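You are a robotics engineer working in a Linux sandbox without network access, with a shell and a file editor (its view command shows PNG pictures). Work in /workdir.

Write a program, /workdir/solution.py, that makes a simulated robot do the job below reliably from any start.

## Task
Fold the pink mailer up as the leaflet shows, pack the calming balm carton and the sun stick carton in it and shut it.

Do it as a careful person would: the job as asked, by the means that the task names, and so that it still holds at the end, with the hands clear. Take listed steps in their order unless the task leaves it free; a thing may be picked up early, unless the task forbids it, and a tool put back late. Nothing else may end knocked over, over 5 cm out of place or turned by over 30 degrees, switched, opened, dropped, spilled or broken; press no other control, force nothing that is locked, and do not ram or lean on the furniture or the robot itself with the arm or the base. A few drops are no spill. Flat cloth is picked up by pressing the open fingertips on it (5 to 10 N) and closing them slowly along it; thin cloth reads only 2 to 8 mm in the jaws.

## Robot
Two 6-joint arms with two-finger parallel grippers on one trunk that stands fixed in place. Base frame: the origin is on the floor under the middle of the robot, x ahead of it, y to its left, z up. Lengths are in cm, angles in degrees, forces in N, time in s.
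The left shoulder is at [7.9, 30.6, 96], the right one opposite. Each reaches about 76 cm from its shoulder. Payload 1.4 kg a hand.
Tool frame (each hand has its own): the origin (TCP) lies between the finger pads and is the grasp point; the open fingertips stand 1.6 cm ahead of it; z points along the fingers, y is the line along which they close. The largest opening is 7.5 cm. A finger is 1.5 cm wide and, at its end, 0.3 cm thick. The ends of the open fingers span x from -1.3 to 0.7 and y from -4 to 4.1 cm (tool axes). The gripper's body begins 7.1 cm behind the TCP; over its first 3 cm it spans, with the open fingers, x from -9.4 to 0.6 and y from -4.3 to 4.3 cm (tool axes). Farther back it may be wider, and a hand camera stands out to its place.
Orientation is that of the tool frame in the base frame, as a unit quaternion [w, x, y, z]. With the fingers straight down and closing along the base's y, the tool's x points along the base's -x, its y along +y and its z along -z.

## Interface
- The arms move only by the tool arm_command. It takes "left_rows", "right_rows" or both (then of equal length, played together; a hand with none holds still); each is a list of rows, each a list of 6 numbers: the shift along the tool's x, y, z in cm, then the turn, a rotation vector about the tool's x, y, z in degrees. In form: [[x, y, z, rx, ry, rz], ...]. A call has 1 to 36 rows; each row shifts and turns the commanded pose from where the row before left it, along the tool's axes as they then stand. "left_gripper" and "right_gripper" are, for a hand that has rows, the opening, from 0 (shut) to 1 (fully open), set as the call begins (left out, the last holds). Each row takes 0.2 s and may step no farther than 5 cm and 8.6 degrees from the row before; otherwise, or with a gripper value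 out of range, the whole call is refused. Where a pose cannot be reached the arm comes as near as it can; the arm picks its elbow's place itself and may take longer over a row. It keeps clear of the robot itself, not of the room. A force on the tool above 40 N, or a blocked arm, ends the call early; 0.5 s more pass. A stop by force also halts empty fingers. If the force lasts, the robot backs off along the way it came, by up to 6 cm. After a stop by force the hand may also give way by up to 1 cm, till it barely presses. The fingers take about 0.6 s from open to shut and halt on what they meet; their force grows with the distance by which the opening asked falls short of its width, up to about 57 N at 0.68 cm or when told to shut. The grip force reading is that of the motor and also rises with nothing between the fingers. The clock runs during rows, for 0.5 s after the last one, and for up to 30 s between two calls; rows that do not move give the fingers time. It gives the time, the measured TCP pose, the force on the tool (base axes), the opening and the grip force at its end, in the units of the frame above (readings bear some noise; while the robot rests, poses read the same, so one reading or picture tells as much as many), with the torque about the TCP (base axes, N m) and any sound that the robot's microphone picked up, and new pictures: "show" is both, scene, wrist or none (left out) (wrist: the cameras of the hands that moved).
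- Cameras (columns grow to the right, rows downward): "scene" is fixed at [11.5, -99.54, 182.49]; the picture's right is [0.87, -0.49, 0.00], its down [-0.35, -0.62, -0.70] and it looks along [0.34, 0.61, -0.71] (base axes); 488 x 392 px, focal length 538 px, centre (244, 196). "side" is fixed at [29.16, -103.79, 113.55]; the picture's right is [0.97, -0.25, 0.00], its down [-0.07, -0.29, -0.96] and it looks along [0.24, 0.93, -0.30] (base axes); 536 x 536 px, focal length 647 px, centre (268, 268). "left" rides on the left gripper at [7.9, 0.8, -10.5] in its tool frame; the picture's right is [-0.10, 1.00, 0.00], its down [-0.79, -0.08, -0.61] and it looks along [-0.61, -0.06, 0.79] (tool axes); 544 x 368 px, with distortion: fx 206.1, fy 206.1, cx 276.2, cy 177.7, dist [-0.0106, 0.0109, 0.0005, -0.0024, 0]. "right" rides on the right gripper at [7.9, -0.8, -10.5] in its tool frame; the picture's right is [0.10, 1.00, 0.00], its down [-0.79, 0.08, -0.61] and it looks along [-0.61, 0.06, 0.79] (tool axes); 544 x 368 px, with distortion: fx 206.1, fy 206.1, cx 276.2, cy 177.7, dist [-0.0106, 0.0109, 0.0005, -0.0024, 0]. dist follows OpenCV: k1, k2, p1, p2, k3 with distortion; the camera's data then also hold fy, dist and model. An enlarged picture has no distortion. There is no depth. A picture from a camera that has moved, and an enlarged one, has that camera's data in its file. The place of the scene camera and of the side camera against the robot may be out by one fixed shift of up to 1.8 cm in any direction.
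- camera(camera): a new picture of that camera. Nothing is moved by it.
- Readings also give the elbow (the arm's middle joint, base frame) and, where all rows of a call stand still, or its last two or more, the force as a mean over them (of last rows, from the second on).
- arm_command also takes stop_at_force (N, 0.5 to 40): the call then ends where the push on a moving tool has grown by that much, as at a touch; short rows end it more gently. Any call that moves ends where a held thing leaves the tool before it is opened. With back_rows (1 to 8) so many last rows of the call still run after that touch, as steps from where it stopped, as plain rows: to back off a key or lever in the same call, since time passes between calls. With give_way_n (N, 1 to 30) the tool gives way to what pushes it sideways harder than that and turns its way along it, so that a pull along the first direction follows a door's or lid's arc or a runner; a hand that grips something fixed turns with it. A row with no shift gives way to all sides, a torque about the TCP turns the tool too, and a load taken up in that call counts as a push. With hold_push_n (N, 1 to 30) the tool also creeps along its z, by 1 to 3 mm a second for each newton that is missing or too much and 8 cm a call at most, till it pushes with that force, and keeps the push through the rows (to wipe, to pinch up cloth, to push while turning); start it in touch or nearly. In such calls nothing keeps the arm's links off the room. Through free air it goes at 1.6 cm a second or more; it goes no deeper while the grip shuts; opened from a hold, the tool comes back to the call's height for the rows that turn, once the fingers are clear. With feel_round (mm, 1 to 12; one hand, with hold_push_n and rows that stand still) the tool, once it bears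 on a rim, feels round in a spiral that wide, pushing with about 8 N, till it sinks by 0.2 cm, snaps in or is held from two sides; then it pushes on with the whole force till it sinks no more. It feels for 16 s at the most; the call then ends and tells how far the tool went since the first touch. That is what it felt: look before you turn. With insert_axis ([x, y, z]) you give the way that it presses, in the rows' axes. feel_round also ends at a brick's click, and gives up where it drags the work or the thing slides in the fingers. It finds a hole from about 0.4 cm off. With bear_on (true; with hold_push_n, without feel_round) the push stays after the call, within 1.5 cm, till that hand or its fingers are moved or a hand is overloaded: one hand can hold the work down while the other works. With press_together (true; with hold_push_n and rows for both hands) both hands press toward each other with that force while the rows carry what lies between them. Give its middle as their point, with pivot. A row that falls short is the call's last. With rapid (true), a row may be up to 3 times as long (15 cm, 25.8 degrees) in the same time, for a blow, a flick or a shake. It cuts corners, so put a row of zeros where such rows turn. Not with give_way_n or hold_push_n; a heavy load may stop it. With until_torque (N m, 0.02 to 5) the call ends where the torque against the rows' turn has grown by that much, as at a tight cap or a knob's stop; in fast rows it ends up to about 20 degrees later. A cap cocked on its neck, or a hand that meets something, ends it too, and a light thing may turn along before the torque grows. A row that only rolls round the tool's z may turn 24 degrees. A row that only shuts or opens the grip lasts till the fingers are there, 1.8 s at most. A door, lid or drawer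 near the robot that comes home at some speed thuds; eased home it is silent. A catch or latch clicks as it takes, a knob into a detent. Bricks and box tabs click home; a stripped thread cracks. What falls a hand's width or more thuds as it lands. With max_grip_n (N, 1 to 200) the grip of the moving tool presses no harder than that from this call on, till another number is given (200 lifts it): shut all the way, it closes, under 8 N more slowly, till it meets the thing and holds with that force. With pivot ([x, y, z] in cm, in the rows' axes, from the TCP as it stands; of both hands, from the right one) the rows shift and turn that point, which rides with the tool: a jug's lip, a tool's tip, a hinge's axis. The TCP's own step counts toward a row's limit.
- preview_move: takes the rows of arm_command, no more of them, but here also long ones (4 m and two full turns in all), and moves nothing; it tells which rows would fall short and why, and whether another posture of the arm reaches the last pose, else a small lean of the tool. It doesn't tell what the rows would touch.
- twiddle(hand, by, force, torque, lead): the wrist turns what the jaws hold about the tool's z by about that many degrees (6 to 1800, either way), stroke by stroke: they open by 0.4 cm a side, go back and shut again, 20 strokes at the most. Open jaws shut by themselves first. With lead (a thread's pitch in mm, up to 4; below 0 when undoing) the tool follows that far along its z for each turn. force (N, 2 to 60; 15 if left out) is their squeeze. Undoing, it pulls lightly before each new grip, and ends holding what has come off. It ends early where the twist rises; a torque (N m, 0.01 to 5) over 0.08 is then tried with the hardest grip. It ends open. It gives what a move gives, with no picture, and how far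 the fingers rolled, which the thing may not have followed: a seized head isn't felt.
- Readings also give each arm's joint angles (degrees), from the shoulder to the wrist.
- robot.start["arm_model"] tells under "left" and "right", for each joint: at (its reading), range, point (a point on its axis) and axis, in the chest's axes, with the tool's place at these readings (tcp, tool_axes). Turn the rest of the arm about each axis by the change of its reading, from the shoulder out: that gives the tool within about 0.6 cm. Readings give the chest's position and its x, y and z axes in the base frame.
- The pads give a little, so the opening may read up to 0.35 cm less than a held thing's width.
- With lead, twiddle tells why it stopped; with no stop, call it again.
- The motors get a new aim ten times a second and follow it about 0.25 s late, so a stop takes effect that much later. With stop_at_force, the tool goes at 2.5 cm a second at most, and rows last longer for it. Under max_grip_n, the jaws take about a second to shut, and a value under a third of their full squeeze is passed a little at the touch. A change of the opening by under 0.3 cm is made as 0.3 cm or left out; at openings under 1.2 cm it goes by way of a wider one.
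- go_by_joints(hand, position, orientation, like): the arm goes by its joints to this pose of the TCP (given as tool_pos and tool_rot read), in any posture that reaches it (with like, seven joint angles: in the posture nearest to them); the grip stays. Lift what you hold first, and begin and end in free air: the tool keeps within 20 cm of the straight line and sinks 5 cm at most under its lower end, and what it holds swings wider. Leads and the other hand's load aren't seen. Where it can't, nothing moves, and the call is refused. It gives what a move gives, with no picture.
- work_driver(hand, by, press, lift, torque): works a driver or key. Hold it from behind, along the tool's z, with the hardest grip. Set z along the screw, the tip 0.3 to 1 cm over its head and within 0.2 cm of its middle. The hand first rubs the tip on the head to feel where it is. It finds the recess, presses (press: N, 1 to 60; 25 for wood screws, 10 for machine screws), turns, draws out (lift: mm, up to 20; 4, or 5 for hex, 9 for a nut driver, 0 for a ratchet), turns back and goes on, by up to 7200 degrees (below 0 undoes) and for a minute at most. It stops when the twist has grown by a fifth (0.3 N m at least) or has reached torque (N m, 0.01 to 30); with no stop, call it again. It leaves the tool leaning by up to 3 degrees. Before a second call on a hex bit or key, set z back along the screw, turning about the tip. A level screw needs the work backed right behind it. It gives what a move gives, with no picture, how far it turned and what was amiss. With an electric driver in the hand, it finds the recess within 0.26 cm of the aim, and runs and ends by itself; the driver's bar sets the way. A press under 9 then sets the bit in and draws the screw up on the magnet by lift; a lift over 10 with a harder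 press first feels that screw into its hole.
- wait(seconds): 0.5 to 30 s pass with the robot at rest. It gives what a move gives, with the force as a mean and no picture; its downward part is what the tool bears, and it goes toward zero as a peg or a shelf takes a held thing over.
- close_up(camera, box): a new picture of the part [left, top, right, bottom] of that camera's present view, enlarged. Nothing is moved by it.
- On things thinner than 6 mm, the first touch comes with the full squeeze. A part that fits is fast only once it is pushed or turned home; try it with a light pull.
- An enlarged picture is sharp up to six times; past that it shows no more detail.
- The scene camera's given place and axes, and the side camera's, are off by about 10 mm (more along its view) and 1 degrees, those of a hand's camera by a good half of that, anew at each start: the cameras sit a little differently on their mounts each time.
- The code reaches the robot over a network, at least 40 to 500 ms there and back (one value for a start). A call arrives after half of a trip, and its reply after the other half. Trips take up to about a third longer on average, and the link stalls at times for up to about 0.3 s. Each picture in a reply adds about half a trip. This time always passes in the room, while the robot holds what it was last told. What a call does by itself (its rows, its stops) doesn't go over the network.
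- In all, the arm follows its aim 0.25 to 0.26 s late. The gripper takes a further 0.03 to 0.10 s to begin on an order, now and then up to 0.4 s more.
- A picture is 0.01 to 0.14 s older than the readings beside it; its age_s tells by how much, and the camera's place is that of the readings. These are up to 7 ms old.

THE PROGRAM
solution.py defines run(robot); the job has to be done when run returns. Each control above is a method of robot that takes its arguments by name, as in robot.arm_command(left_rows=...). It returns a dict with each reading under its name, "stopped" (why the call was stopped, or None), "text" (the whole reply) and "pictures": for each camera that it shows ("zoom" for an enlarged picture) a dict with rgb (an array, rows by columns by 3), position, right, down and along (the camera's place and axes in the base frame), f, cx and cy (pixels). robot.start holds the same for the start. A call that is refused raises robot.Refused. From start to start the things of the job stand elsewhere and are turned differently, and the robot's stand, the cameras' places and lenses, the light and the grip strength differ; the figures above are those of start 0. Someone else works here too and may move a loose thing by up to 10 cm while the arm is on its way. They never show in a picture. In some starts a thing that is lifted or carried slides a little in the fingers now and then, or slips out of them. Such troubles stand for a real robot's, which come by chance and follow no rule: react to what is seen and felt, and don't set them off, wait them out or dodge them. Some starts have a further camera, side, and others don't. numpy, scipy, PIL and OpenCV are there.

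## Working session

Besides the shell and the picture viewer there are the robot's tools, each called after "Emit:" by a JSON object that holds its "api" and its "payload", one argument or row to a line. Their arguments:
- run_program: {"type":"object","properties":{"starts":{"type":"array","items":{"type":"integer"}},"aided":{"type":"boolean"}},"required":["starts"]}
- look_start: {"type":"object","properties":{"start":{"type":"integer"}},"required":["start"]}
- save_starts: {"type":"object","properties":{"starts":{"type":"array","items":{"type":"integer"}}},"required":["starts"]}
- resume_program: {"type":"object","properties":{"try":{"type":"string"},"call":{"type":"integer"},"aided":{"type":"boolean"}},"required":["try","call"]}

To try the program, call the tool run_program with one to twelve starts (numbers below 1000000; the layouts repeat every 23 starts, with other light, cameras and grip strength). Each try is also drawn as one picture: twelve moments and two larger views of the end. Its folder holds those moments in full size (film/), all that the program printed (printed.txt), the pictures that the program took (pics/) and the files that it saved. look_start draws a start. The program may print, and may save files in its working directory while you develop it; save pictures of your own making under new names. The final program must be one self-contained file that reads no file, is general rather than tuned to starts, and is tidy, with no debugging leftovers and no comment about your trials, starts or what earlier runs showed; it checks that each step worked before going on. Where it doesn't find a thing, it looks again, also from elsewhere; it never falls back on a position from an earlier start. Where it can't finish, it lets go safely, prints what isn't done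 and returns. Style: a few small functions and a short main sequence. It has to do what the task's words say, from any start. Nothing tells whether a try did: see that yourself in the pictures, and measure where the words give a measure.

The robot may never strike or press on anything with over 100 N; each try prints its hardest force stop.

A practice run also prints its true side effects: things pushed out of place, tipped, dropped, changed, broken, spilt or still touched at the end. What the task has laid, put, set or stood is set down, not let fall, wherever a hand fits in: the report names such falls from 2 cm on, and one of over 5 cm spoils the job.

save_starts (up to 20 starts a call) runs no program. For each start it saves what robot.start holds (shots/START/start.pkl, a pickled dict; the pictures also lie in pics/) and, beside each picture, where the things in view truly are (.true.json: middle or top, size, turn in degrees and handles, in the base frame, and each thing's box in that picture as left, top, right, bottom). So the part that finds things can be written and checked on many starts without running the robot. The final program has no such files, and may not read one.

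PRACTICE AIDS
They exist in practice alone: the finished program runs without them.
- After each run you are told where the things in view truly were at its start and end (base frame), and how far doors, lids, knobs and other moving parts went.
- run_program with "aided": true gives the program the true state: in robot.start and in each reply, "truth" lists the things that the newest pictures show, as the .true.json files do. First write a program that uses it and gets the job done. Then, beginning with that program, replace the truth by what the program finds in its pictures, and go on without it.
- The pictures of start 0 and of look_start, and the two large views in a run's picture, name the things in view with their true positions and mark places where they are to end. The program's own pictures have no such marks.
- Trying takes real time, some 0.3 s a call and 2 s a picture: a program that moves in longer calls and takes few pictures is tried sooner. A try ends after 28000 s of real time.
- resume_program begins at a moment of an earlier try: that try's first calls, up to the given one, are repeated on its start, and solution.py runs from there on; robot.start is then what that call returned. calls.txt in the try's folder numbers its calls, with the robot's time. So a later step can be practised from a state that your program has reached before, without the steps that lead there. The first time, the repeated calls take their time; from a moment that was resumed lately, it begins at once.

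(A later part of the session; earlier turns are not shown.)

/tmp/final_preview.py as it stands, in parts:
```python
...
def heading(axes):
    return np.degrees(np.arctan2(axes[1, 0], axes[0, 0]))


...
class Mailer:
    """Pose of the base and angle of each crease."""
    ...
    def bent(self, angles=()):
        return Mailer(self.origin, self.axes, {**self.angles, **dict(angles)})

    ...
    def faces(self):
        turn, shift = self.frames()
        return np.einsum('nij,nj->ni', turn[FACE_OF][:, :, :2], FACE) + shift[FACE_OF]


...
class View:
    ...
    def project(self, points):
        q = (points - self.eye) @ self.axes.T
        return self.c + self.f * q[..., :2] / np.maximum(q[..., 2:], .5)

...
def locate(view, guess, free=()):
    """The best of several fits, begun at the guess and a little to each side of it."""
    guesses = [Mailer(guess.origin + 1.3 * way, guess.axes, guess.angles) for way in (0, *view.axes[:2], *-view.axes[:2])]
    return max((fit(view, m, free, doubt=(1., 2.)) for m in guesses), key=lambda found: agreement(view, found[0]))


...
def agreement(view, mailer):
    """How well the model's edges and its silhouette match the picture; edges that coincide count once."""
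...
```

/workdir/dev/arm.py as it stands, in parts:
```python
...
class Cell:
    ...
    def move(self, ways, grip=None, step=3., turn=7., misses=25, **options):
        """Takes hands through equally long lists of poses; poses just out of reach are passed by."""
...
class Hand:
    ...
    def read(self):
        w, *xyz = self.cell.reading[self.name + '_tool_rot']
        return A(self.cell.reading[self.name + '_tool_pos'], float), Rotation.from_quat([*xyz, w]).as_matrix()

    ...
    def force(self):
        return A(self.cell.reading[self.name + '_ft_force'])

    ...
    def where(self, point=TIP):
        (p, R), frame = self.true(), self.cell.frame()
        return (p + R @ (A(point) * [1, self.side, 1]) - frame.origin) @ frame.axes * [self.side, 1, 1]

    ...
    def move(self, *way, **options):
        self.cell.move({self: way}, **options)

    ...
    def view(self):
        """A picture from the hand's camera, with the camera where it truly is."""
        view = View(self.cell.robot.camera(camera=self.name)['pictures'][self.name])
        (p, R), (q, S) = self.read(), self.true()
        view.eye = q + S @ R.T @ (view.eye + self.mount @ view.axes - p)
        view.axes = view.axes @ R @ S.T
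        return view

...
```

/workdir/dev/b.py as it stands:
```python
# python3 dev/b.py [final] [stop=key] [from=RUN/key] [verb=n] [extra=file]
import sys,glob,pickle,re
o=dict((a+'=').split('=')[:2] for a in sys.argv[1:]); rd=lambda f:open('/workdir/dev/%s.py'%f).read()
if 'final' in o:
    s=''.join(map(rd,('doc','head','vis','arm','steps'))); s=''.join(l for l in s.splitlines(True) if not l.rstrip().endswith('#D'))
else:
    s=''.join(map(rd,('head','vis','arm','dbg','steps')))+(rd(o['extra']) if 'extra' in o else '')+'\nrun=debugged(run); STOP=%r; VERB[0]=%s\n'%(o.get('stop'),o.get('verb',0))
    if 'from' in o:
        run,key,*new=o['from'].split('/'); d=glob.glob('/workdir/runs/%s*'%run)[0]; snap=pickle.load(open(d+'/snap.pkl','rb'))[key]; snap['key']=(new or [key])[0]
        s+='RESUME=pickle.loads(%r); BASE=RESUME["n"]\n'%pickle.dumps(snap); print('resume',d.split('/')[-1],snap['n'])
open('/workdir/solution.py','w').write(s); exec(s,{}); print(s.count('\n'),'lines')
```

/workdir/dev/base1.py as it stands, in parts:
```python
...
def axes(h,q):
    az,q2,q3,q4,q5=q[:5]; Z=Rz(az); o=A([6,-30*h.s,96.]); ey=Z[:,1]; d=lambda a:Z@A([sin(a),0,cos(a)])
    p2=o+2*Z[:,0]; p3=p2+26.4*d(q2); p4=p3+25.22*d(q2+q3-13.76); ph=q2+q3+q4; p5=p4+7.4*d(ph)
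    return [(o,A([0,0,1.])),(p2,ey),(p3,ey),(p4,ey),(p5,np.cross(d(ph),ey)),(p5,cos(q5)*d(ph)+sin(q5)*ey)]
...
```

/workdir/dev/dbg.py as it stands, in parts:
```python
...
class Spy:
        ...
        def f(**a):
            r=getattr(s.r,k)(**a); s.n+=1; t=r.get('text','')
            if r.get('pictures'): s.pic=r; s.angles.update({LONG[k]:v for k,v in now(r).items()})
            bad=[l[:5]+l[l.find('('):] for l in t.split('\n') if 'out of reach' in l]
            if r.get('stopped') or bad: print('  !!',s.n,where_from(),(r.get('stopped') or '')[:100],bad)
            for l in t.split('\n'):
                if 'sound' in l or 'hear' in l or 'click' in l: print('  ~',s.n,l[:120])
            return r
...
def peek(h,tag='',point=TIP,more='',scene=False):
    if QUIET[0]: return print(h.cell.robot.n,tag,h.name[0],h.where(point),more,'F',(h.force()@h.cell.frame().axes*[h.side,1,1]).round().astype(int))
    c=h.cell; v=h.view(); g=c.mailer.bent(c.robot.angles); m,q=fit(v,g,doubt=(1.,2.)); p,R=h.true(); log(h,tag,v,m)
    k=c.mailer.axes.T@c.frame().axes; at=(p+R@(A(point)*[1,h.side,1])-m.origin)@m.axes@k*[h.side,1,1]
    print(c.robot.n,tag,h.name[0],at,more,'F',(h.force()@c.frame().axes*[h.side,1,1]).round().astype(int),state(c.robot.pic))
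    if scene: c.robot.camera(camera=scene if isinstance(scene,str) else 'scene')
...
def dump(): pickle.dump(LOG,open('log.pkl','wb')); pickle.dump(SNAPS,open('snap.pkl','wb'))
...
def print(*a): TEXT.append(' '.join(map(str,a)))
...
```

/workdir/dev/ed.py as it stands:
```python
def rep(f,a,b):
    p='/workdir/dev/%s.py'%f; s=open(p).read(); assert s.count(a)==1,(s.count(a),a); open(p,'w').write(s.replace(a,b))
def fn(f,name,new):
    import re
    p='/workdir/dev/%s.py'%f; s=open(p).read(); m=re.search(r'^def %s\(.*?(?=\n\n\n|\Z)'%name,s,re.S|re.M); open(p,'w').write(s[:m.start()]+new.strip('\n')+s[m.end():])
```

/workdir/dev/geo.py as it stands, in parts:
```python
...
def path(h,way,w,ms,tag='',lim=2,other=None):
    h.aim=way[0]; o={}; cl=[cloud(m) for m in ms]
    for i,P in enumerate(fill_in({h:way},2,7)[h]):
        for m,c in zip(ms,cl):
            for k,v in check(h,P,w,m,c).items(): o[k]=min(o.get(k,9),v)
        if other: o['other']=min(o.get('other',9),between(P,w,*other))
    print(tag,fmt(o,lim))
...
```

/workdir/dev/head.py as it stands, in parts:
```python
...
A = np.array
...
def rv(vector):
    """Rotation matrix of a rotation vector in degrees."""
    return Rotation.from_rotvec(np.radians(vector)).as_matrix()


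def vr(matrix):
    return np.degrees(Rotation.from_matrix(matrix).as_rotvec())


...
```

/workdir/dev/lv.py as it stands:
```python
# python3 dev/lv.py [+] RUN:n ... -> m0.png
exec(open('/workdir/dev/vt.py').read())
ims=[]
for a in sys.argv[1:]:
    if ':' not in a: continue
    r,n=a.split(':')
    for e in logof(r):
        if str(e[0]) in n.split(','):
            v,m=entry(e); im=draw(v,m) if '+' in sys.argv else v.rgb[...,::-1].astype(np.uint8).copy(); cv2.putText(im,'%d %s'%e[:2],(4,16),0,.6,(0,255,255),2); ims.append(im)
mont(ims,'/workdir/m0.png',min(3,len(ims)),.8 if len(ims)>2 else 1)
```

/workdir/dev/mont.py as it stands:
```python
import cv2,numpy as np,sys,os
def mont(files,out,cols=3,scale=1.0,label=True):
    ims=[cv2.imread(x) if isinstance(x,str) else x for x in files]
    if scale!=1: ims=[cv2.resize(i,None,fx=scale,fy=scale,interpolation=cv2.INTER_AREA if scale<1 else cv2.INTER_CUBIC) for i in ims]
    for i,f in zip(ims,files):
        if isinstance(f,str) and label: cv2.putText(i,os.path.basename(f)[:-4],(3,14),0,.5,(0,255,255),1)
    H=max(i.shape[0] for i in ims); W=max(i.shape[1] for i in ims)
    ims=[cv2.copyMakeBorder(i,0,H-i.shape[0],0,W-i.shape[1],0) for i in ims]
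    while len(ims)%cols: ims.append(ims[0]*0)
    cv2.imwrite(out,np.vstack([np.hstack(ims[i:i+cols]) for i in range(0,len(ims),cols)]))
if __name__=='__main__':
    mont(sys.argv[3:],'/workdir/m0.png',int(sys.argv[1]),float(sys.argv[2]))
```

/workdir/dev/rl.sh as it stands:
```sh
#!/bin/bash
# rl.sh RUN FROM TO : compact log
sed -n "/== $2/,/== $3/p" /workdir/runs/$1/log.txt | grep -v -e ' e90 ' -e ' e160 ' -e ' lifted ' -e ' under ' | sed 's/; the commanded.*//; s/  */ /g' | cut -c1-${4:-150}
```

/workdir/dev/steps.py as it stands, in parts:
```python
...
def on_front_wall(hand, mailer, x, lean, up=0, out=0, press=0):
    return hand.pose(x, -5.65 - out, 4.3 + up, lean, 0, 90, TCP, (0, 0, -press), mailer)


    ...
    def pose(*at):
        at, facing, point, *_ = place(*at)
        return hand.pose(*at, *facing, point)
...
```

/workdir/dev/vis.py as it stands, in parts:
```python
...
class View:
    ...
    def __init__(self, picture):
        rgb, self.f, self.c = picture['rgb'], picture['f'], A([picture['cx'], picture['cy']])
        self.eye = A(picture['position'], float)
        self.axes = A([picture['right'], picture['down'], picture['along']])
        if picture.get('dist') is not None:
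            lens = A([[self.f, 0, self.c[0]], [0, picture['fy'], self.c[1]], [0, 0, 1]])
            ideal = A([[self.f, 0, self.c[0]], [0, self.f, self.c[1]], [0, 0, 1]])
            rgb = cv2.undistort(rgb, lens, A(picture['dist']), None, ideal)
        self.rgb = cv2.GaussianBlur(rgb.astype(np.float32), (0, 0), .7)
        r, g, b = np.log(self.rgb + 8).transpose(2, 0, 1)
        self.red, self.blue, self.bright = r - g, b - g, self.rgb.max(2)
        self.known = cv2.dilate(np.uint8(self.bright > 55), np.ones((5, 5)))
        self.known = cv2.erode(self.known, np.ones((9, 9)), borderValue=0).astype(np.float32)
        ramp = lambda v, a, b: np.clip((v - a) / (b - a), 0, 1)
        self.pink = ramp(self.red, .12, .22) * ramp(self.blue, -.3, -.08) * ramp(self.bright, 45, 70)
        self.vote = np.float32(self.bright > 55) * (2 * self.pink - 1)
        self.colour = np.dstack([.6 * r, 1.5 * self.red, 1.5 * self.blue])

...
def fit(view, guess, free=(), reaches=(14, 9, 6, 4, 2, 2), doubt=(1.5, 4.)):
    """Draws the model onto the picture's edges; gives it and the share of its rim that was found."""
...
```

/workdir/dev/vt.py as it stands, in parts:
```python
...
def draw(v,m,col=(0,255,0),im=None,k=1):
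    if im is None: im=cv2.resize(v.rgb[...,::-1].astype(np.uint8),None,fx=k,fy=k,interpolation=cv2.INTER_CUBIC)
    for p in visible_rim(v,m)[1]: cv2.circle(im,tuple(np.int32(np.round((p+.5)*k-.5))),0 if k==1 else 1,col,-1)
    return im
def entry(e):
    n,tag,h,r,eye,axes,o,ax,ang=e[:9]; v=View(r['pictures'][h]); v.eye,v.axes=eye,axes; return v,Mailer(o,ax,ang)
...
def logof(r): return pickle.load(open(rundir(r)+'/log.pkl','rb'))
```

```bash
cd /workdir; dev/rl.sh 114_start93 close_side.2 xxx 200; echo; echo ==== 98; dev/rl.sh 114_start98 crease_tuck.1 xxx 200
```

```text
== close_side.2 256 t466
== hold.2 256 t466
 gauge F 88(88) L -32(-32)
264 held r [ 3. -6. 4.2] F [ 2 0 11]
== fold_ears.2 264 t483
266 see_side l q0.90 d1.7,1 lBE~-11 # M40.6,-0.5 y-91 t0 B=91
 gauge B 93(91) L -34(-32) lBE -11(-43) lFE -1(0)
272 see_side l q0.90 d0.3,0 # M40.8,-0.6 y-92 t0 B=90 lBE=91
 gauge B 92(90) L -35(-32) lBE 94(91) lFE -1(0)
278 see_side l q0.91 d0.0,0 # lFE=85
 gauge B 92(90) L -35(-32) lBE 92(91) lFE 88(85)
== raise_side.2 278 t514
 !! 281 raise_side stopped in row 4 (left hand): the force on the tool passed its limit at 40 N (the readings are from []
close_side: stopped in row 4 (left hand): the force on the tool passed its limit at 40 N (the readings are from after the stop)
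 FAILED [('close_side', 1205), ('g', 678), ('raise_side', 1100), ('move', 495), ('move', 397)]
284 t=521 F=90 B=90 lFE=85 rFE=90 lBE=91 rBE=90 rO=90 rW=92 rI=87 # M41.6,-1.8 y-92 t7 
 astray right [ 0.2 0.2 -0.1] [-0.9 -0.9 -0.7]
 astray left [-0.1 -0.2 -0.4] [-1.2 -0.5 0. ]
== hold.2+ 310 t558
312 hold r q0.06 d0.9,0 F~63 L~-50 # M45.1,-4.5 y-88 t70 
close_side: the mailer is not to be seen
 FAILED [('close_side', 1202), ('g', 678), ('hold', 1017), ('gauge', 583), ('look', 571)]
315 t=562 F=90 B=90 lFE=84 rFE=90 lBE=90 rBE=90 rO=90 rW=92 rI=87 
== hold.2++ 339 t594
341 hold r q0.05 d0.6,0 F~63 L~-54 
close_side: the mailer is not to be seen
 FAILED [('close_side', 1202), ('g', 678), ('hold', 1017), ('gauge', 583), ('look', 571)]
344 t=598 F=90 B=90 lFE=84 rFE=90 lBE=90 rBE=90 rO=90 rW=92 rI=87 
Not done: folding the left side, packing the calming balm, packing the sun stick, folding the tuck flap, folding the wings, shutting the lid

==== 98
== crease_tuck.1 426 t700
 gauge F 90(91) L -30(-31)
434 held l [ 3.1 -5.9 4.2] F [ 4 -3 11]
436 see_lid r q0.75 d1.4,3 # M40.5,0.7 y-86 t0 F=90
 gauge L -29(-31) T 21(20)
 gauge L -11(-31) T 59(20)
== fold_wings.1 448 t754
450 see_wings r q0.41 d2.5,3 # L=-12 T=61
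 gauge L -8(-12) lG 5(-1) rG 4(-1)
 gauge F 88(89) L -12(-12)
459 held l [ 3.2 -6. 4.3] F [ 4 -3 15]
 gauge L -12(-12) T 65(61)
463 pinched r [11. 5.6 13.2] 0.22 F [ 1 3 -1]
468 see_lid r q0.69 d1.0,0 rG~38 # M41.0,1.4 y-83 t0 
 gauge L -11(-12) T 62(61)
470 fold_wing r q0.91 d2.1,6 # rG=38
 gauge L -11(-12) rG 38(38)
480 flat r [ 4.3 5.6 12.6] 0.65 F [ 4 -4 3]
487 see_wings r q0.81 d3.4,6 rG~106 # L=-14 rG=97
 gauge L -14(-14) lG 3(-1) rG 106(97)
490 hold r q0.79 d2.5,5 rG~106 
 gauge F 88(89) L -15(-14)
496 held r [ 2.7 -5.7 4.2] F [ 0 -1 10]
498 see_lid l q0.67 d1.5,3 rG~106 # M41.6,-0.2 y-85 t0 F=91
 gauge L -16(-14) T 62(61)
500 pinched l [11.4 5.7 13.3] 0.26 F [-1 3 0]
505 see_lid l q0.75 d0.1,1 rG~106 T~47 # M41.3,0.0 y-84 t0 lG=37
 gauge L -8(-14) T 47(61)
 gauge L -6(-14) lG 40(37)
515 flat l [ 4.4 6. 13. ] 0.77 F [1 0 1]
522 see_wings r q0.31 d2.5,1 rG~105 lG~85 # M41.6,-0.1 y-85 t0 L=-11 T=47 lG=95
fold_wings: the mailer is not to be seen
 FAILED [('fold_wings', 1342), ('see_wings', 1272), ('gauge', 583), ('look', 571)]
525 t=911 F=91 B=89 L=-11 T=47 lG=95 rG=96 rFE=90 rBE=90 lW=88 rO=90 rW=91 rI=88 
535 find_mailer l q0.63 d7.0,5 rG~105 
537 see_wings r q0.82 d3.8,7 rG~110 
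 gauge L -11(-11) lG 92(95) rG 110(96)
== shut_lid.1 538 t931
 gauge L -13(-11) T 52(47)
543 see_lid r q0.73 d2.2,3 rG~110 # M40.2,-0.3 y-85 t0 
 gauge L -5(-10) T 39(47)
545 steer_tuck r q0.63 d2.7,1 rG~110 L~-1 
553 steer_tuck r q0.45 d2.5,0 rG~110 L~32 T~43 # M40.3,-0.3 y-84 t0 L=42 T=98
 gauge L 32(42) T 43(98)
554 off r [-0.4 -2.6 18.6] F [1 0 0]
559 see_top r q0.24 d3.2,2 rG~110 L~28 T~99 # L=15 T=61
shut_lid: the mailer is not to be seen
 FAILED [('shut_lid', 1411), ('see_top', 1358), ('gauge', 583), ('look', 571)]
562 t=967 F=91 B=91 L=15 T=61 lG=95 rG=96 rFE=90 rBE=90 lW=88 rO=90 rW=91 rI=88 
 !! 564 withdraw ['left (row 4: joint 4 at its end (1 is at the shoulder); short by 0.4 cm and 0.0 degrees)']
 gauge L 14(15) T 63(61)
577 see_lid r q0.76 d0.6,2 rG~110 # M39.5,-0.3 y-84 t0 
 gauge L 17(14) T 59(61)
585 steer_tuck r q0.80 d1.0,1 rG~110 # L=33 T=79
 gauge L 37(33) T 78(79)
 radius 4.1 3.911657398659009
590 steer_tuck r q0.77 d0.7,2 rG~110 # L=42 T=102
 gauge L 46(42) T 102(102)
 radius 3.9 3.6955214965836145
604 off r [-0.6 -2.1 10.3] F [ 1 -1 1]
609 see_top r q0.80 d0.4,2 rG~110 # M39.4,0.1 y-85 t0 T=81
 gauge L 42(41) T 80(81)
 gauge L 42(41) T 79(81)
615 t=1037 T=81 lG=95 rG=96 lFE=90 rFE=90 lBE=90 lO=90 lW=88 lI=91 rO=90 rW=91 rI=88 
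shut_lid: the lid does not stay shut
 FAILED [('shut_lid', 1420)]
618 t=1037 T=81 lG=95 rG=96 lFE=90 rFE=90 lBE=90 lO=90 lW=88 lI=91 rO=90 rW=91 rI=88 
```

```bash
cd /workdir; dev/rl.sh 114_start89 calibrate.1 face_robot.1 200; grep -h '!!' runs/114_start90/log.txt | cut -c1-140
```

```text
== calibrate.1 0 t0
[[ 0.1 -0.4 0.5 -0.2 -1.1 1.3]
 [ 0.2 -0.5 0.5 -0.2 -1. 1.3]
 [ 0.2 -0.4 0.5 -0.2 -1. 1.3]]
== find_mailer.1 9 t10
13 find_mailer l q0.44 d1.7,2 # M55.3,11.8 y146 t0 
== park.1 13 t12
== park.2 27 t41
33 sun miss 0.33 err [ 0.7 -0.5] -4 (0, 40)
== lay_sideways.1 41 t68
46 stroke r q0.78 d0.5,0 # M45.2,6.3 y144 t0 
48 stroke l q0.47 d0.8,1 
51 stroke r q0.72 d1.9,1 # M41.9,4.6 y168 t0 
53 stroke l q0.35 d0.5,1 
lay_sideways: the mailer is not to be seen
 FAILED [('lay_sideways', 841), ('stroke', 825), ('look', 571)]
56 t=92 
66 find_mailer l q0.36 d0.7,1 
68 stroke l q0.46 d0.5,0 
71 stroke r q0.74 d0.2,1 # M40.3,5.1 y176 t0 
== crease_front.1 71 t117
89 see_flap l q0.39 d0.8,1 F~40 # F=10
crease_front: the mailer is not to be seen
 FAILED [('crease_front', 920), ('peel', 884), ('see_flap', 891), ('gauge', 583), ('look', 571)]
92 t=145 F=10 
102 find_mailer l q0.22 d1.2,1 F~39 
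104 pin r q0.46 d1.7,2 F~39 
119 over l [ 2.7 -2.5 3.3] 7 F [5 0 1]
122 see_flap l q0.41 d2.0,1 # F=64
 gauge F 65(64)
== raise_tuck.1 123 t198
126 pin l q0.56 d0.6,1 
143 see_flap r q0.75 d0.9,1 # T=20
 gauge T 19(20)
== crease_back.1 144 t234
146 pin l q0.30 d1.3,2 
crease_back: the mailer is not to be seen
 FAILED [('crease_back', 942), ('pin', 855), ('look', 571)]
149 t=235 F=64 T=20 
159 find_mailer l q0.42 d0.7,1 
161 pin l q0.40 d0.5,0 
187 over r [ 0.5 -2.8 1.6] 11 F [16 -2 25]
190 crease_back l q0.83 d0.3,0 lBE~-60 # M40.2,5.1 y175 t0 B=92 L=-33 T=16 rBE=-45
 gauge B 91(92) L -31(-33) T 19(16) lBE -60(0) rBE -46(-45)
== face_robot.1 190 t315
  !! 45 go  ['left (row 30: joint 4 at its end (1 is at the shoulder); short by 1.5 cm and 0.0 degrees)']
  !! 46 go  ['left (row 2: joint 4 at its end (1 is at the shoulder); short by 1.1 cm and 0.0 degrees)']
  !! 47 go  ['left (row 1: joint 4 at its end (1 is at the shoulder); short by 0.7 cm and 0.0 degrees)']
  !! 242 right_back_wall stopped in row 2 (right hand): the held thing left the tool; the commanded pose is now the measured  []
  !! 254 press stopped in row 3 (right hand): the held thing left the tool; the commanded pose is now the measured  []
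  !! 255 press stopped in row 18 (right hand): the force on the tool passed its limit at 41 N (the readings are fro []
```

```bash
cd /workdir; python3 dev/lv.py + 114_start89:13,48,53,89,146,122; cp m0.png m1.png; python3 dev/lv.py + 114_start98:450,522,545,553,559,609; cat dev/vt.py
```

```text
for f in 'head vis arm dbg steps'.split(): exec(open('/workdir/dev/%s.py'%f).read())
print=builtins.print
import sys,json,time,glob; sys.path.insert(0,'/workdir/dev'); from mont import mont
def draw(v,m,col=(0,255,0),im=None,k=1):
    if im is None: im=cv2.resize(v.rgb[...,::-1].astype(np.uint8),None,fx=k,fy=k,interpolation=cv2.INTER_CUBIC)
    for p in visible_rim(v,m)[1]: cv2.circle(im,tuple(np.int32(np.round((p+.5)*k-.5))),0 if k==1 else 1,col,-1)
    return im
def entry(e):
    n,tag,h,r,eye,axes,o,ax,ang=e[:9]; v=View(r['pictures'][h]); v.eye,v.axes=eye,axes; return v,Mailer(o,ax,ang)
def rundir(r): return glob.glob('/workdir/runs/%s*'%r)[0]
def logof(r): return pickle.load(open(rundir(r)+'/log.pkl','rb'))
```

View /workdir/m1.png

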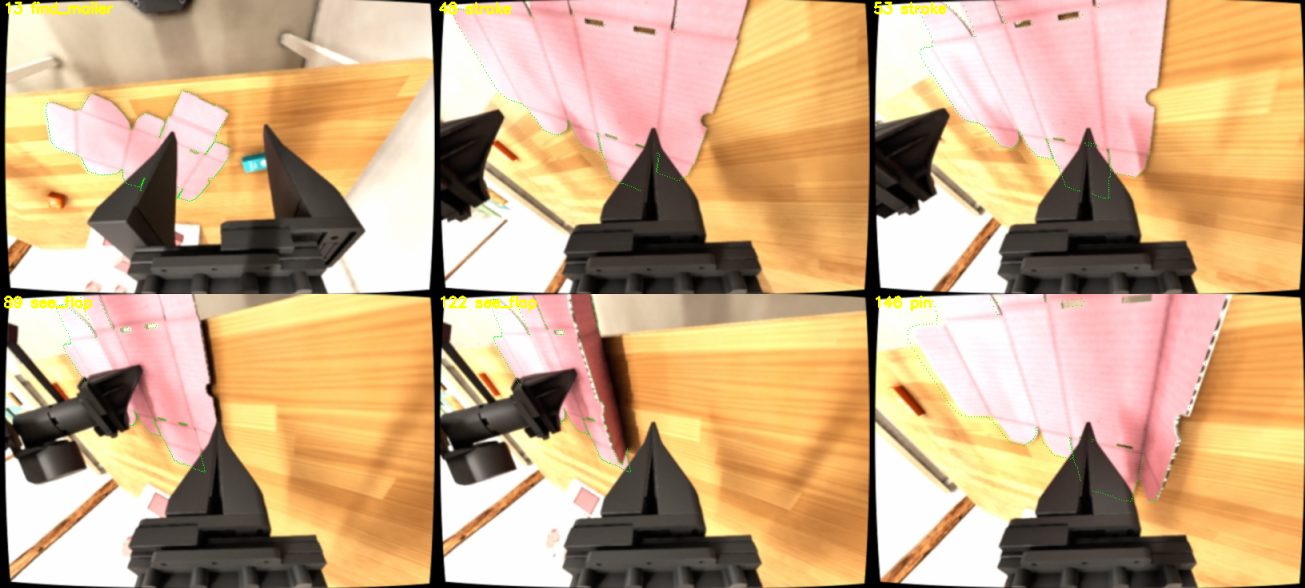

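View /workdir/m0.png

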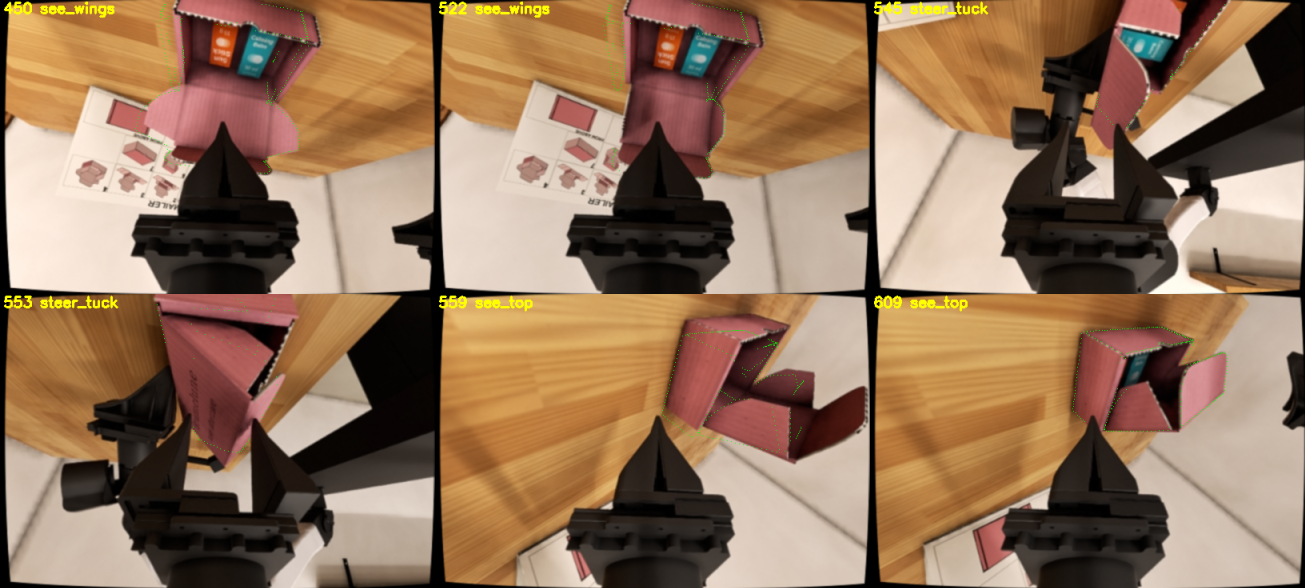

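```bash
cd /workdir; ls runs/114_start93/pics | grep png | tail -22 | tr '\n' ' '; sed -n 279,296p runs/114_start93/calls.txt | cut -c1-60; python3 - <<'E'
import sys,glob,cv2; sys.path.insert(0,'dev')
from mont import mont
fs=sorted(glob.glob('runs/114_start93/pics/*.png'))
print(len(fs))
E
```

```text
352_left.png 353_right.png 355_right.png 356_scene.png 357_left.png 358_right.png 366_left.png 367_right.png 369_left.png 370_right.png 372_left.png 373_right.png 375_left.png 376_right.png 378_left.png 379_right.png 382_left.png 383_right.png 385_right.png 386_scene.png 387_left.png 388_right.png 279 517.4 s arm_command
280 519.7 s arm_command
281 521.4 s arm_command
282 521.7 s camera
283 522.1 s camera
284 522.5 s camera
285 524.0 s arm_command
286 525.6 s arm_command
287 529.7 s arm_command
288 530.7 s go_by_joints
289 531.9 s arm_command
290 533.6 s arm_command
291 536.4 s arm_command
292 537.4 s go_by_joints
293 538.6 s arm_command
294 538.9 s camera
295 539.6 s camera
296 541.9 s arm_command
88
```

```bash
cd /workdir; ls runs/114_start93/pics | grep png | tail -40 | head -20| tr '\n' ' '; python3 - <<'E'
import sys,glob,cv2; sys.path.insert(0,'dev')
from mont import mont
fs=sorted(glob.glob('runs/114_start93/pics/*.png'))
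i=[k for k,f in enumerate(fs) if 'scene' in f][-3]
print(fs[i:i+5])
ims=[cv2.resize(cv2.imread(f),(544,400)) for f in fs[i:i+5]+[fs[-3]]]
mont(ims,'m0.png',3,.85)
E
```

```text
295_right.png 298_right.png 307_left.png 313_left.png 320_left.png 324_scene.png 325_left.png 326_right.png 336_left.png 337_right.png 339_left.png 340_right.png 342_left.png 343_right.png 345_left.png 347_right.png 349_left.png 350_right.png 352_left.png 353_right.png ['runs/114_start93/pics/324_scene.png', 'runs/114_start93/pics/325_left.png', 'runs/114_start93/pics/326_right.png', 'runs/114_start93/pics/336_left.png', 'runs/114_start93/pics/337_right.png']
```

View /workdir/m0.png

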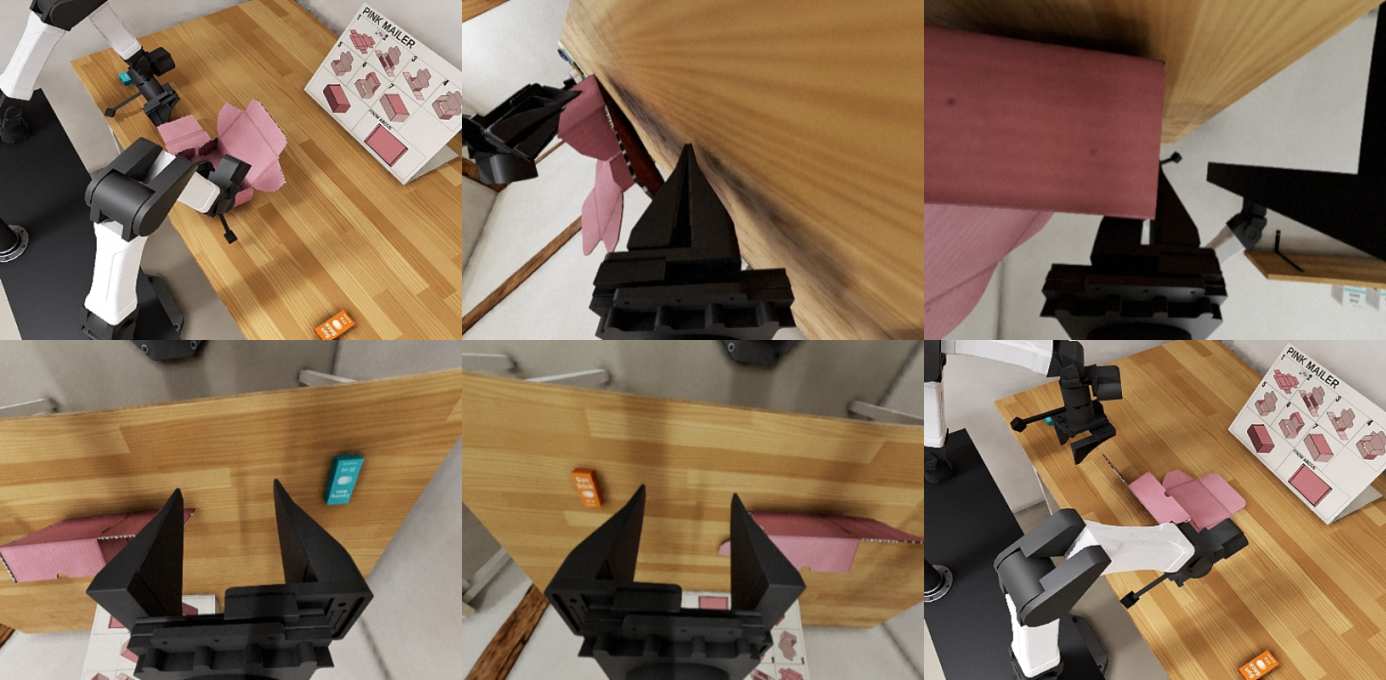

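```bash
cd /workdir; cat > dev/x9.py <<'E'
MAXFAIL=1
def raise_side(hand):
    holder=hand.other
    print('lift',hand.lift,'skew',vr(hand.skew),'mount',hand.mount, 'M',hand.cell.mailer.origin)
    def rep(tag): print(tag,hand.where(),'read',hand.read()[0],'aim',hand.aim[0],'rot',vr(hand.aim[1].T@hand.read()[1]),'F',hand.force(),A(hand.cell.reading['left_moment'])*100,hand.cell.reading['left_joint angles'])
    hand.move(hand.pose(25, -3.8, 8, 55, 18), grip=0); rep('8'); peek(hand,'8')
    for z in (4,2):
        hand.move(hand.pose(24, -3.8, z, 55, 18), grip=0); rep(z)
    peek(hand,'2',scene=True)
    holder.move(on_front_wall(holder, hand.cell.mailer, 3, 55, 2.8), step=1, turn=3)
    rep('lifted')
    for x,z in ((23.7,1.5),(23.5,1),(22,1),(20.7,1),(19.5,1)):
        hand.move(hand.pose(x, -3.8, z, 55, 18)); rep((x,z)); peek(hand,'in',scene=x==23.5)
    raise Halt
E
python3 dev/b.py from=114_start93/raise_side.2 verb=1 extra=x9
```

```text
resume 114_start93 278
1493 lines
```

Emit:
{"api": "resume_program", "payload": {
  "try": "114_start93",
  "call": 278,
  "aided": true
}}

```text
start 93: the program ran to its end; ended at 529 s after 18 calls; force stops 0; side effects: care box front is still touched; picture: runs/115_start93/film.png
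truly, at the start (base frame, cm): pink mailer middle [50.6, -15.2, 74.1], turned -16.0 degrees; calming balm carton middle [47.9, 23.8, 74.9], turned -126.0 degrees; pink mailer inside top [50.7, -14.8, 74.3], turned -16.0 degrees; sun stick carton middle [54.6, -43.5, 74.9], turned -178.0 degrees
truly, at the end (base frame, cm): pink mailer middle [41.8, -1.7, 76.5], turned -92.0 degrees; calming balm carton middle [42.6, 46.9, 74.9], turned -90.0 degrees; pink mailer inside top [42.2, -1.8, 76.7], turned -92.0 degrees; sun stick carton middle [44.1, -46.8, 74.9], turned 92.0 degrees; pink mailer front wall middle [36.1, -1.9, 79.6], turned to 89.7 degrees (shut 90.0, open 0.0); pink mailer left inner wall middle [42.5, 17.0, 78.8], turned to -0.0 degrees (shut 90.0, open 0.0); pink mailer right front ear middle [38.3, -10.4, 78.5], turned to 89.5 degrees (shut 90.0, open 0.0); pink mailer right inner wall middle [41.5, -10.2, 78.7], turned to 87.1 degrees (shut 90.0, open 0.0); pink mailer left wall top middle [42.4, 13.6, 78.4], turned to -0.2 degrees (shut 90.0, open 0.0); pink mailer right outer wall middle [41.4, -10.9, 78.6], turned to 89.6 degrees (shut 90.0, open 0.0); pink mailer right wall top middle [41.5, -10.9, 81.7], turned to 92.3 degrees (shut 90.0, open 0.0); pink mailer right back ear middle [44.6, -10.7, 78.5], turned to 89.5 degrees (shut 90.0, open 0.0); pink mailer left outer wall middle [42.2, 10.2, 78.0], turned to 0.4 degrees (shut 90.0, open 0.0); pink mailer left front ear middle [38.9, 6.7, 80.6], turned to 84.7 degrees (shut 90.0, open 0.0); pink mailer back wall middle [47.5, -2.3, 79.6], turned to 89.5 degrees (shut 90.0, open 0.0); pink mailer left back ear middle [45.3, 6.2, 80.5], turned to 90.6 degrees (shut 90.0, open 0.0)
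truly, parts that move: pink mailer left wall top turns from 90 (shut) to 0 (open) degrees: 0 at the start, -0.2 to 1.8 on the way, -0.2 at the end; pink mailer left inner wall turns from 90 (shut) to 0 (open) degrees: 0 at the start, 0 to 1.2 on the way, -0 at the end; pink mailer left outer wall turns from 90 (shut) to 0 (open) degrees: -0 at the start, -0.2 to 2.4 on the way, 0.4 at the end; pink mailer left front ear turns from 90 (shut) to 0 (open) degrees: -0 at the start, -0 to 163.5 on the way, 84.7 at the end; pink mailer left back ear turns from 90 (shut) to 0 (open) degrees: 0 at the start, -78.9 to 172 on the way, 90.6 at the end; pink mailer left lid wing turns from 90 (shut) to 0 (open) degrees: 0 at the start, 0 to 0.1 on the way, 0.1 at the end; pink mailer front wall turns from 90 (shut) to 0 (open) degrees: 0 at the start, 0 to 130.9 on the way, 89.7 at the end; pink mailer back wall turns from 90 (shut) to 0 (open) degrees: -0 at the start, -0 to 161.8 on the way, 89.5 at the end
== raise_side.2 278 t514
lift 1.2259462994899195 skew [-0.1 -3.  -0.2] mount [0.6 0.1 2.2] M [42.6 -1.4 74. ]
8 [25. -4.  8.] read [38.8 25.1 81.9] aim [39.  25.2 81.8] rot [-1.   0.6  0.2] F [-2.9  0.3  0.6] [ 6. -3.  0.] [-13.2, 38.1, 0.0, 107.3, 42.4, 35.6, -29.5]
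280 8 l [25.6 -4.2  7.3]  F [ 0 -3  1] 
4 [24.3 -3.8  4.2] read [39.  24.5 78.1] aim [39.  24.2 77.8] rot [-1.1  0.5  0.3] F [0.1 0.7 0.5] [0. 4. 2.] [-12.1, 43.5, 0.0, 108.5, 34.0, 35.5, -27.6]
2 [24.3 -4.   2.3] read [38.9 24.5 76.1] aim [39.  24.2 75.8] rot [-1.1  0.6 -0. ] F [-0.5 -0.2  1.3] [ 3.  5. -1.] [-12.2, 46.8, 0.0, 108.5, 31.0, 35.5, -27.6]
283 2 l [25.  -4.1  1.5]  F [0 0 1] 
lifted [24.3 -4.   2.3] read [38.9 24.5 76.1] aim [39.  24.2 75.8] rot [-1.   0.6 -0. ] F [-1.1 -0.8  1.2] [ 1.  4. -1.] [-12.2, 46.8, 0.0, 108.5, 31.1, 35.5, -27.6]
(23.7, 1.5) [24.  -3.8  1.7] read [39.  24.2 75.5] aim [39.  23.9 75.3] rot [-1.2  0.5  0.2] F [ 0.9  1.3 -0.9] [5. 3. 2.] [-11.7, 47.6, 0.0, 108.8, 29.1, 35.5, -26.8]
287 in l [23.7 -3.   1.2]  F [ 1  1 -1] # M41.8,-1.7 y-92 t7 
(23.5, 1) [23.8 -3.9  1.3] read [39.  24.  75.2] aim [39.  23.7 74.8] rot [-1.2  0.5  0.2] F [-0.7  2.4  2.9] [ 5. -5. -4.] [-11.4, 48.0, 0.0, 109.1, 27.9, 35.5, -26.3]
289 in l [23.3 -4.   0. ]  F [ 2 -1  3] 
(22, 1) [22.9 -3.5  1.3] read [39.2 23.1 75.1] aim [39.  22.2 74.8] rot [-1.5 -0.4 -0.2] F [ 0.9  1.2 -0.5] [-3.  0.  4.] [-10.0, 47.3, 0.0, 110.8, 23.5, 35.3, -22.2]
292 in l [23.3 -4.5 -0.6]  F [1 1 0] 
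(20.7, 1) [21.4 -3.5  1.3] read [39.3 21.6 75.1] aim [39.  20.9 74.8] rot [-1.5 -0.2  0.1] F [2.4 5.8 2.7] [ 0.  3. -2.] [-7.6, 46.6, 0.0, 112.5, 19.3, 35.3, -18.5]
294 in l [21.3 -4.  -0.1]  F [6 2 3] 
(19.5, 1) [20.2 -3.5  1.2] read [39.2 20.4 75.1] aim [38.9 19.7 74.8] rot [-1.5 -0.3  0.1] F [1.1 4.3 2. ] [ 4.  3. -5.] [-5.8, 46.0, 0.0, 114.1, 15.5, 35.4, -15.3]
296 in l [20.7 -4.5 -0.6]  F [4 1 2]
```

```bash
cd /workdir; nproc
cat > dev/vb.py <<'E'
# benchmark of locate(): python3 dev/vb.py build | test
import os; os.environ['OMP_NUM_THREADS']=os.environ['OPENBLAS_NUM_THREADS']='1'
exec(open('/workdir/dev/vt.py').read()); cv2.setNumThreads(1)
from multiprocessing import Pool
def turned(view,m,r):
    R=rv(A(r)@view.axes); return Mailer(view.eye+R@(m.origin-view.eye),R@m.axes,m.angles)
def ref(run):
    out=[]
    for e in logof(run)[(hash(run)%2)::2] if '98' not in run and '89' not in run else logof(run):
        if e[1] not in 'find_mailer stroke pin see_flap peel crease_back face_robot hold see_side raise_side choose put_in is_packed see_lid see_wings fold_wing steer_tuck see_top'.split(): continue
        v,m=entry(e); m=m.bent({k:a for k,a in e[9].items() if abs(a-m.angles[k])>9 and 'ear' not in k and e[1] in('see_wings','see_lid','steer_tuck','see_top','see_flap') and k in ('lid','tuck')})
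        best=max((fit(v,turned(v,m,(a,b,0)),doubt=(1.5,4.)) for a in(-5,0,5) for b in(-5,0,5)),key=lambda f:agreement(v,f[0]))
        out.append((run,e[0],e[1],e[2],{'pictures':{e[2]:e[3]['pictures'][e[2]]}},e[4],e[5],best[0].origin,best[0].axes,best[0].angles,best[1],m.origin,m.axes))
    return out
def load(): return pickle.load(open('/workdir/dev/vb.pkl','rb'))
def err(v,a,b): return norm(v.project(a.faces())-v.project(b.faces()),axis=1).clip(0,60).mean()
if __name__=='__main__' and sys.argv[1]=='build':
    runs=[os.path.basename(d) for d in sorted(glob.glob('/workdir/runs/114_*'))]
    D=sum(Pool().map(ref,runs,1),[]); pickle.dump(D,open('/workdir/dev/vb.pkl','wb')); print(len(D))
    for d in D:
        v,m=entry(d[1:]); e=err(v,m,Mailer(d[11],d[12],d[9]))
        if e>4 or d[10]<.55: print(d[0][9:],d[1],d[2],d[3][0],'q%.2f off%.0f'%(d[10],e),end=' | ')
E
time python3 dev/vb.py build
```

```text
2
471
100 463 steer_tuck r q0.79 off14 | 89 13 find_mailer l q0.43 off0 | 89 48 stroke l q0.22 off16 | 89 53 stroke l q0.19 off14 | 89 66 find_mailer l q0.35 off1 | 89 68 stroke l q0.24 off14 | 89 89 see_flap l q0.20 off41 | 89 102 find_mailer l q0.14 off17 | 89 104 pin r q0.46 off0 | 89 122 see_flap l q0.41 off1 | 89 126 pin l q0.56 off8 | 89 133 peel r q0.68 off6 | 89 146 pin l q0.16 off21 | 89 159 find_mailer l q0.40 off0 | 89 161 pin l q0.19 off26 | 89 193 face_robot r q0.95 off5 | 89 203 hold l q0.45 off0 | 89 419 see_lid r q0.44 off2 | 90 130 peel r q0.47 off0 | 90 422 see_lid r q0.55 off5 | 91 413 see_lid r q0.49 off1 | 91 500 steer_tuck r q0.83 off7 | 91 513 steer_tuck r q0.74 off5 | 92 138 pin l q0.99 off6 | 93 164 face_robot l q0.96 off5 | 93 341 hold r q0.04 off33 | 94 159 face_robot r q0.93 off5 | 94 377 see_lid r q0.44 off2 | 95 391 see_lid r q0.45 off1 | 95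 478 steer_tuck r q0.80 off7 | 96 466 steer_tuck r q0.84 off9 | 97 109 pin r q0.95 off9 | 98 174 face_robot r q0.90 off7 | 98 444 see_lid r q0.44 off2 | 98 450 see_wings r q0.71 off12 | 98 505 see_lid l q0.53 off2 | 98 522 see_wings r q0.59 off15 | 98 535 find_mailer l q0.64 off4 | 98 545 steer_tuck r q0.75 off43 | 98 553 steer_tuck r q0.57 off48 | 98 559 see_top r q0.69 off17 | 98 585 steer_tuck r q0.80 off10 | 99 100 pin l q0.94 off4 | 
real	1m17.457s
user	2m14.902s
sys	0m1.158s
```

```bash
cd /workdir; cp dev/vis.py dev/vis_114.py; python3 - <<'E'
exec(open('dev/ed.py').read())
rep('vis',"""        self.known = cv2.dilate(np.uint8(self.bright > 55), np.ones((5, 5)))
""","""        dark = (self.bright < 55) | ((self.bright < .36 * np.percentile(self.bright, 90)) & (self.red < .12))
        glare = (self.rgb[..., 1] > 222) & (self.blue > 0) & (self.bright > 248)
        legible = ~dark & ~glare
        self.known = cv2.dilate(np.uint8(legible), np.ones((5, 5)))
""")
rep('vis',"np.float32(self.bright > 55) * (2","np.float32(legible) * (2")
E
cat > dev/t7.py <<'E'
exec(open('/workdir/dev/vb.py').read().split("if __name__")[0])
ims=[]
for e in logof('114_start89'):
    if e[0] in (13,48,89,146,203,419):
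        v,m=entry(e); m=m.bent({'front':10} if e[0]==89 else {}); m,q=locate(v,m); im=draw(v,m); im[v.known<.5]=im[v.known<.5]*.5+(100,0,0); ims.append(im); print(e[0],'%.2f'%q)
mont(ims,'/workdir/m0.png',3,.8)
for d in load():
    if '98' in d[0] and d[1] in(436,450,470,487,490,522,537,543,545,553,559,577,585,609):
        v,m=entry(d[1:]); print(d[1],d[2],'q%.2f'%d[10],'z %.1f'%(m.origin[2]-74),'tilt',m.axes[:2,2]*57.3,'yaw %.0f'%heading(m.axes),'| was',d[11]-m.origin,vr(d[12]@m.axes.T))
E
python3 dev/t7.py
```

```text
13 0.60
48 0.55
89 0.48
146 0.33
203 0.56
419 0.75
436 see_lid q0.76 z -1.4 tilt [-2.5  2.2] yaw -85 | was [-0.1 -0.   0.1] [ 0.1  0.2 -0.3]
450 see_wings q0.71 z 1.4 tilt [ 2.2 -4.5] yaw -91 | was [ 0.3 -1.7  0.4] [-2.2 -3.6  2.4]
470 fold_wing q0.89 z 1.7 tilt [-1.7 -6.5] yaw -83 | was [-0.1  0.  -0.1] [-0.4  0.1  0. ]
487 see_wings q0.79 z 0.8 tilt [-5.2 -5.4] yaw -89 | was [-0.2 -0.1  0.2] [-0.6  2.4  0.8]
490 hold q0.85 z -1.3 tilt [-3.7  4.9] yaw -84 | was [-0.1  0.2  0. ] [ 0.8  0.8 -0.1]
522 see_wings q0.59 z 0.2 tilt [ 1. -6.] yaw -89 | was [ 0.  -2.4  1. ] [-5.1 -1.6  2. ]
537 see_wings q0.83 z -0.5 tilt [-2.3 -6.8] yaw -90 | was [-0. -0. -0.] [-0.3  0.4 -0. ]
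543 see_lid q0.72 z -2.2 tilt [-2.6  2.4] yaw -84 | was [-0.  0. -0.] [ 0.2  0.2 -0. ]
545 steer_tuck q0.75 z 0.7 tilt [-6.5 -1.9] yaw -88 | was [-0.4 -4.  -0.4] [-1.1  6.7  0.3]
553 steer_tuck q0.57 z 1.3 tilt [-0.2 -2.1] yaw -85 | was [ 1.8 -2.1 -3.5] [-2.4  0.3 -2.7]
559 see_top q0.69 z 2.4 tilt [-1.7  2.1] yaw -84 | was [ 1.9  0.1 -0. ] [ 0.4  0.5 -2.9]
577 see_lid q0.76 z 0.4 tilt [-1.9  0.5] yaw -83 | was [ 0. -0. -0.] [-0.3  0.  -0. ]
585 steer_tuck q0.80 z -0.6 tilt [-1.6 -3. ] yaw -89 | was [ 0.1 -1.3  0.5] [-3.1  0.8  2.1]
609 see_top q0.80 z -0.3 tilt [-0.3 -1.9] yaw -84 | was [-0.  0.  0.] [ 0.   0.1 -0. ]
```

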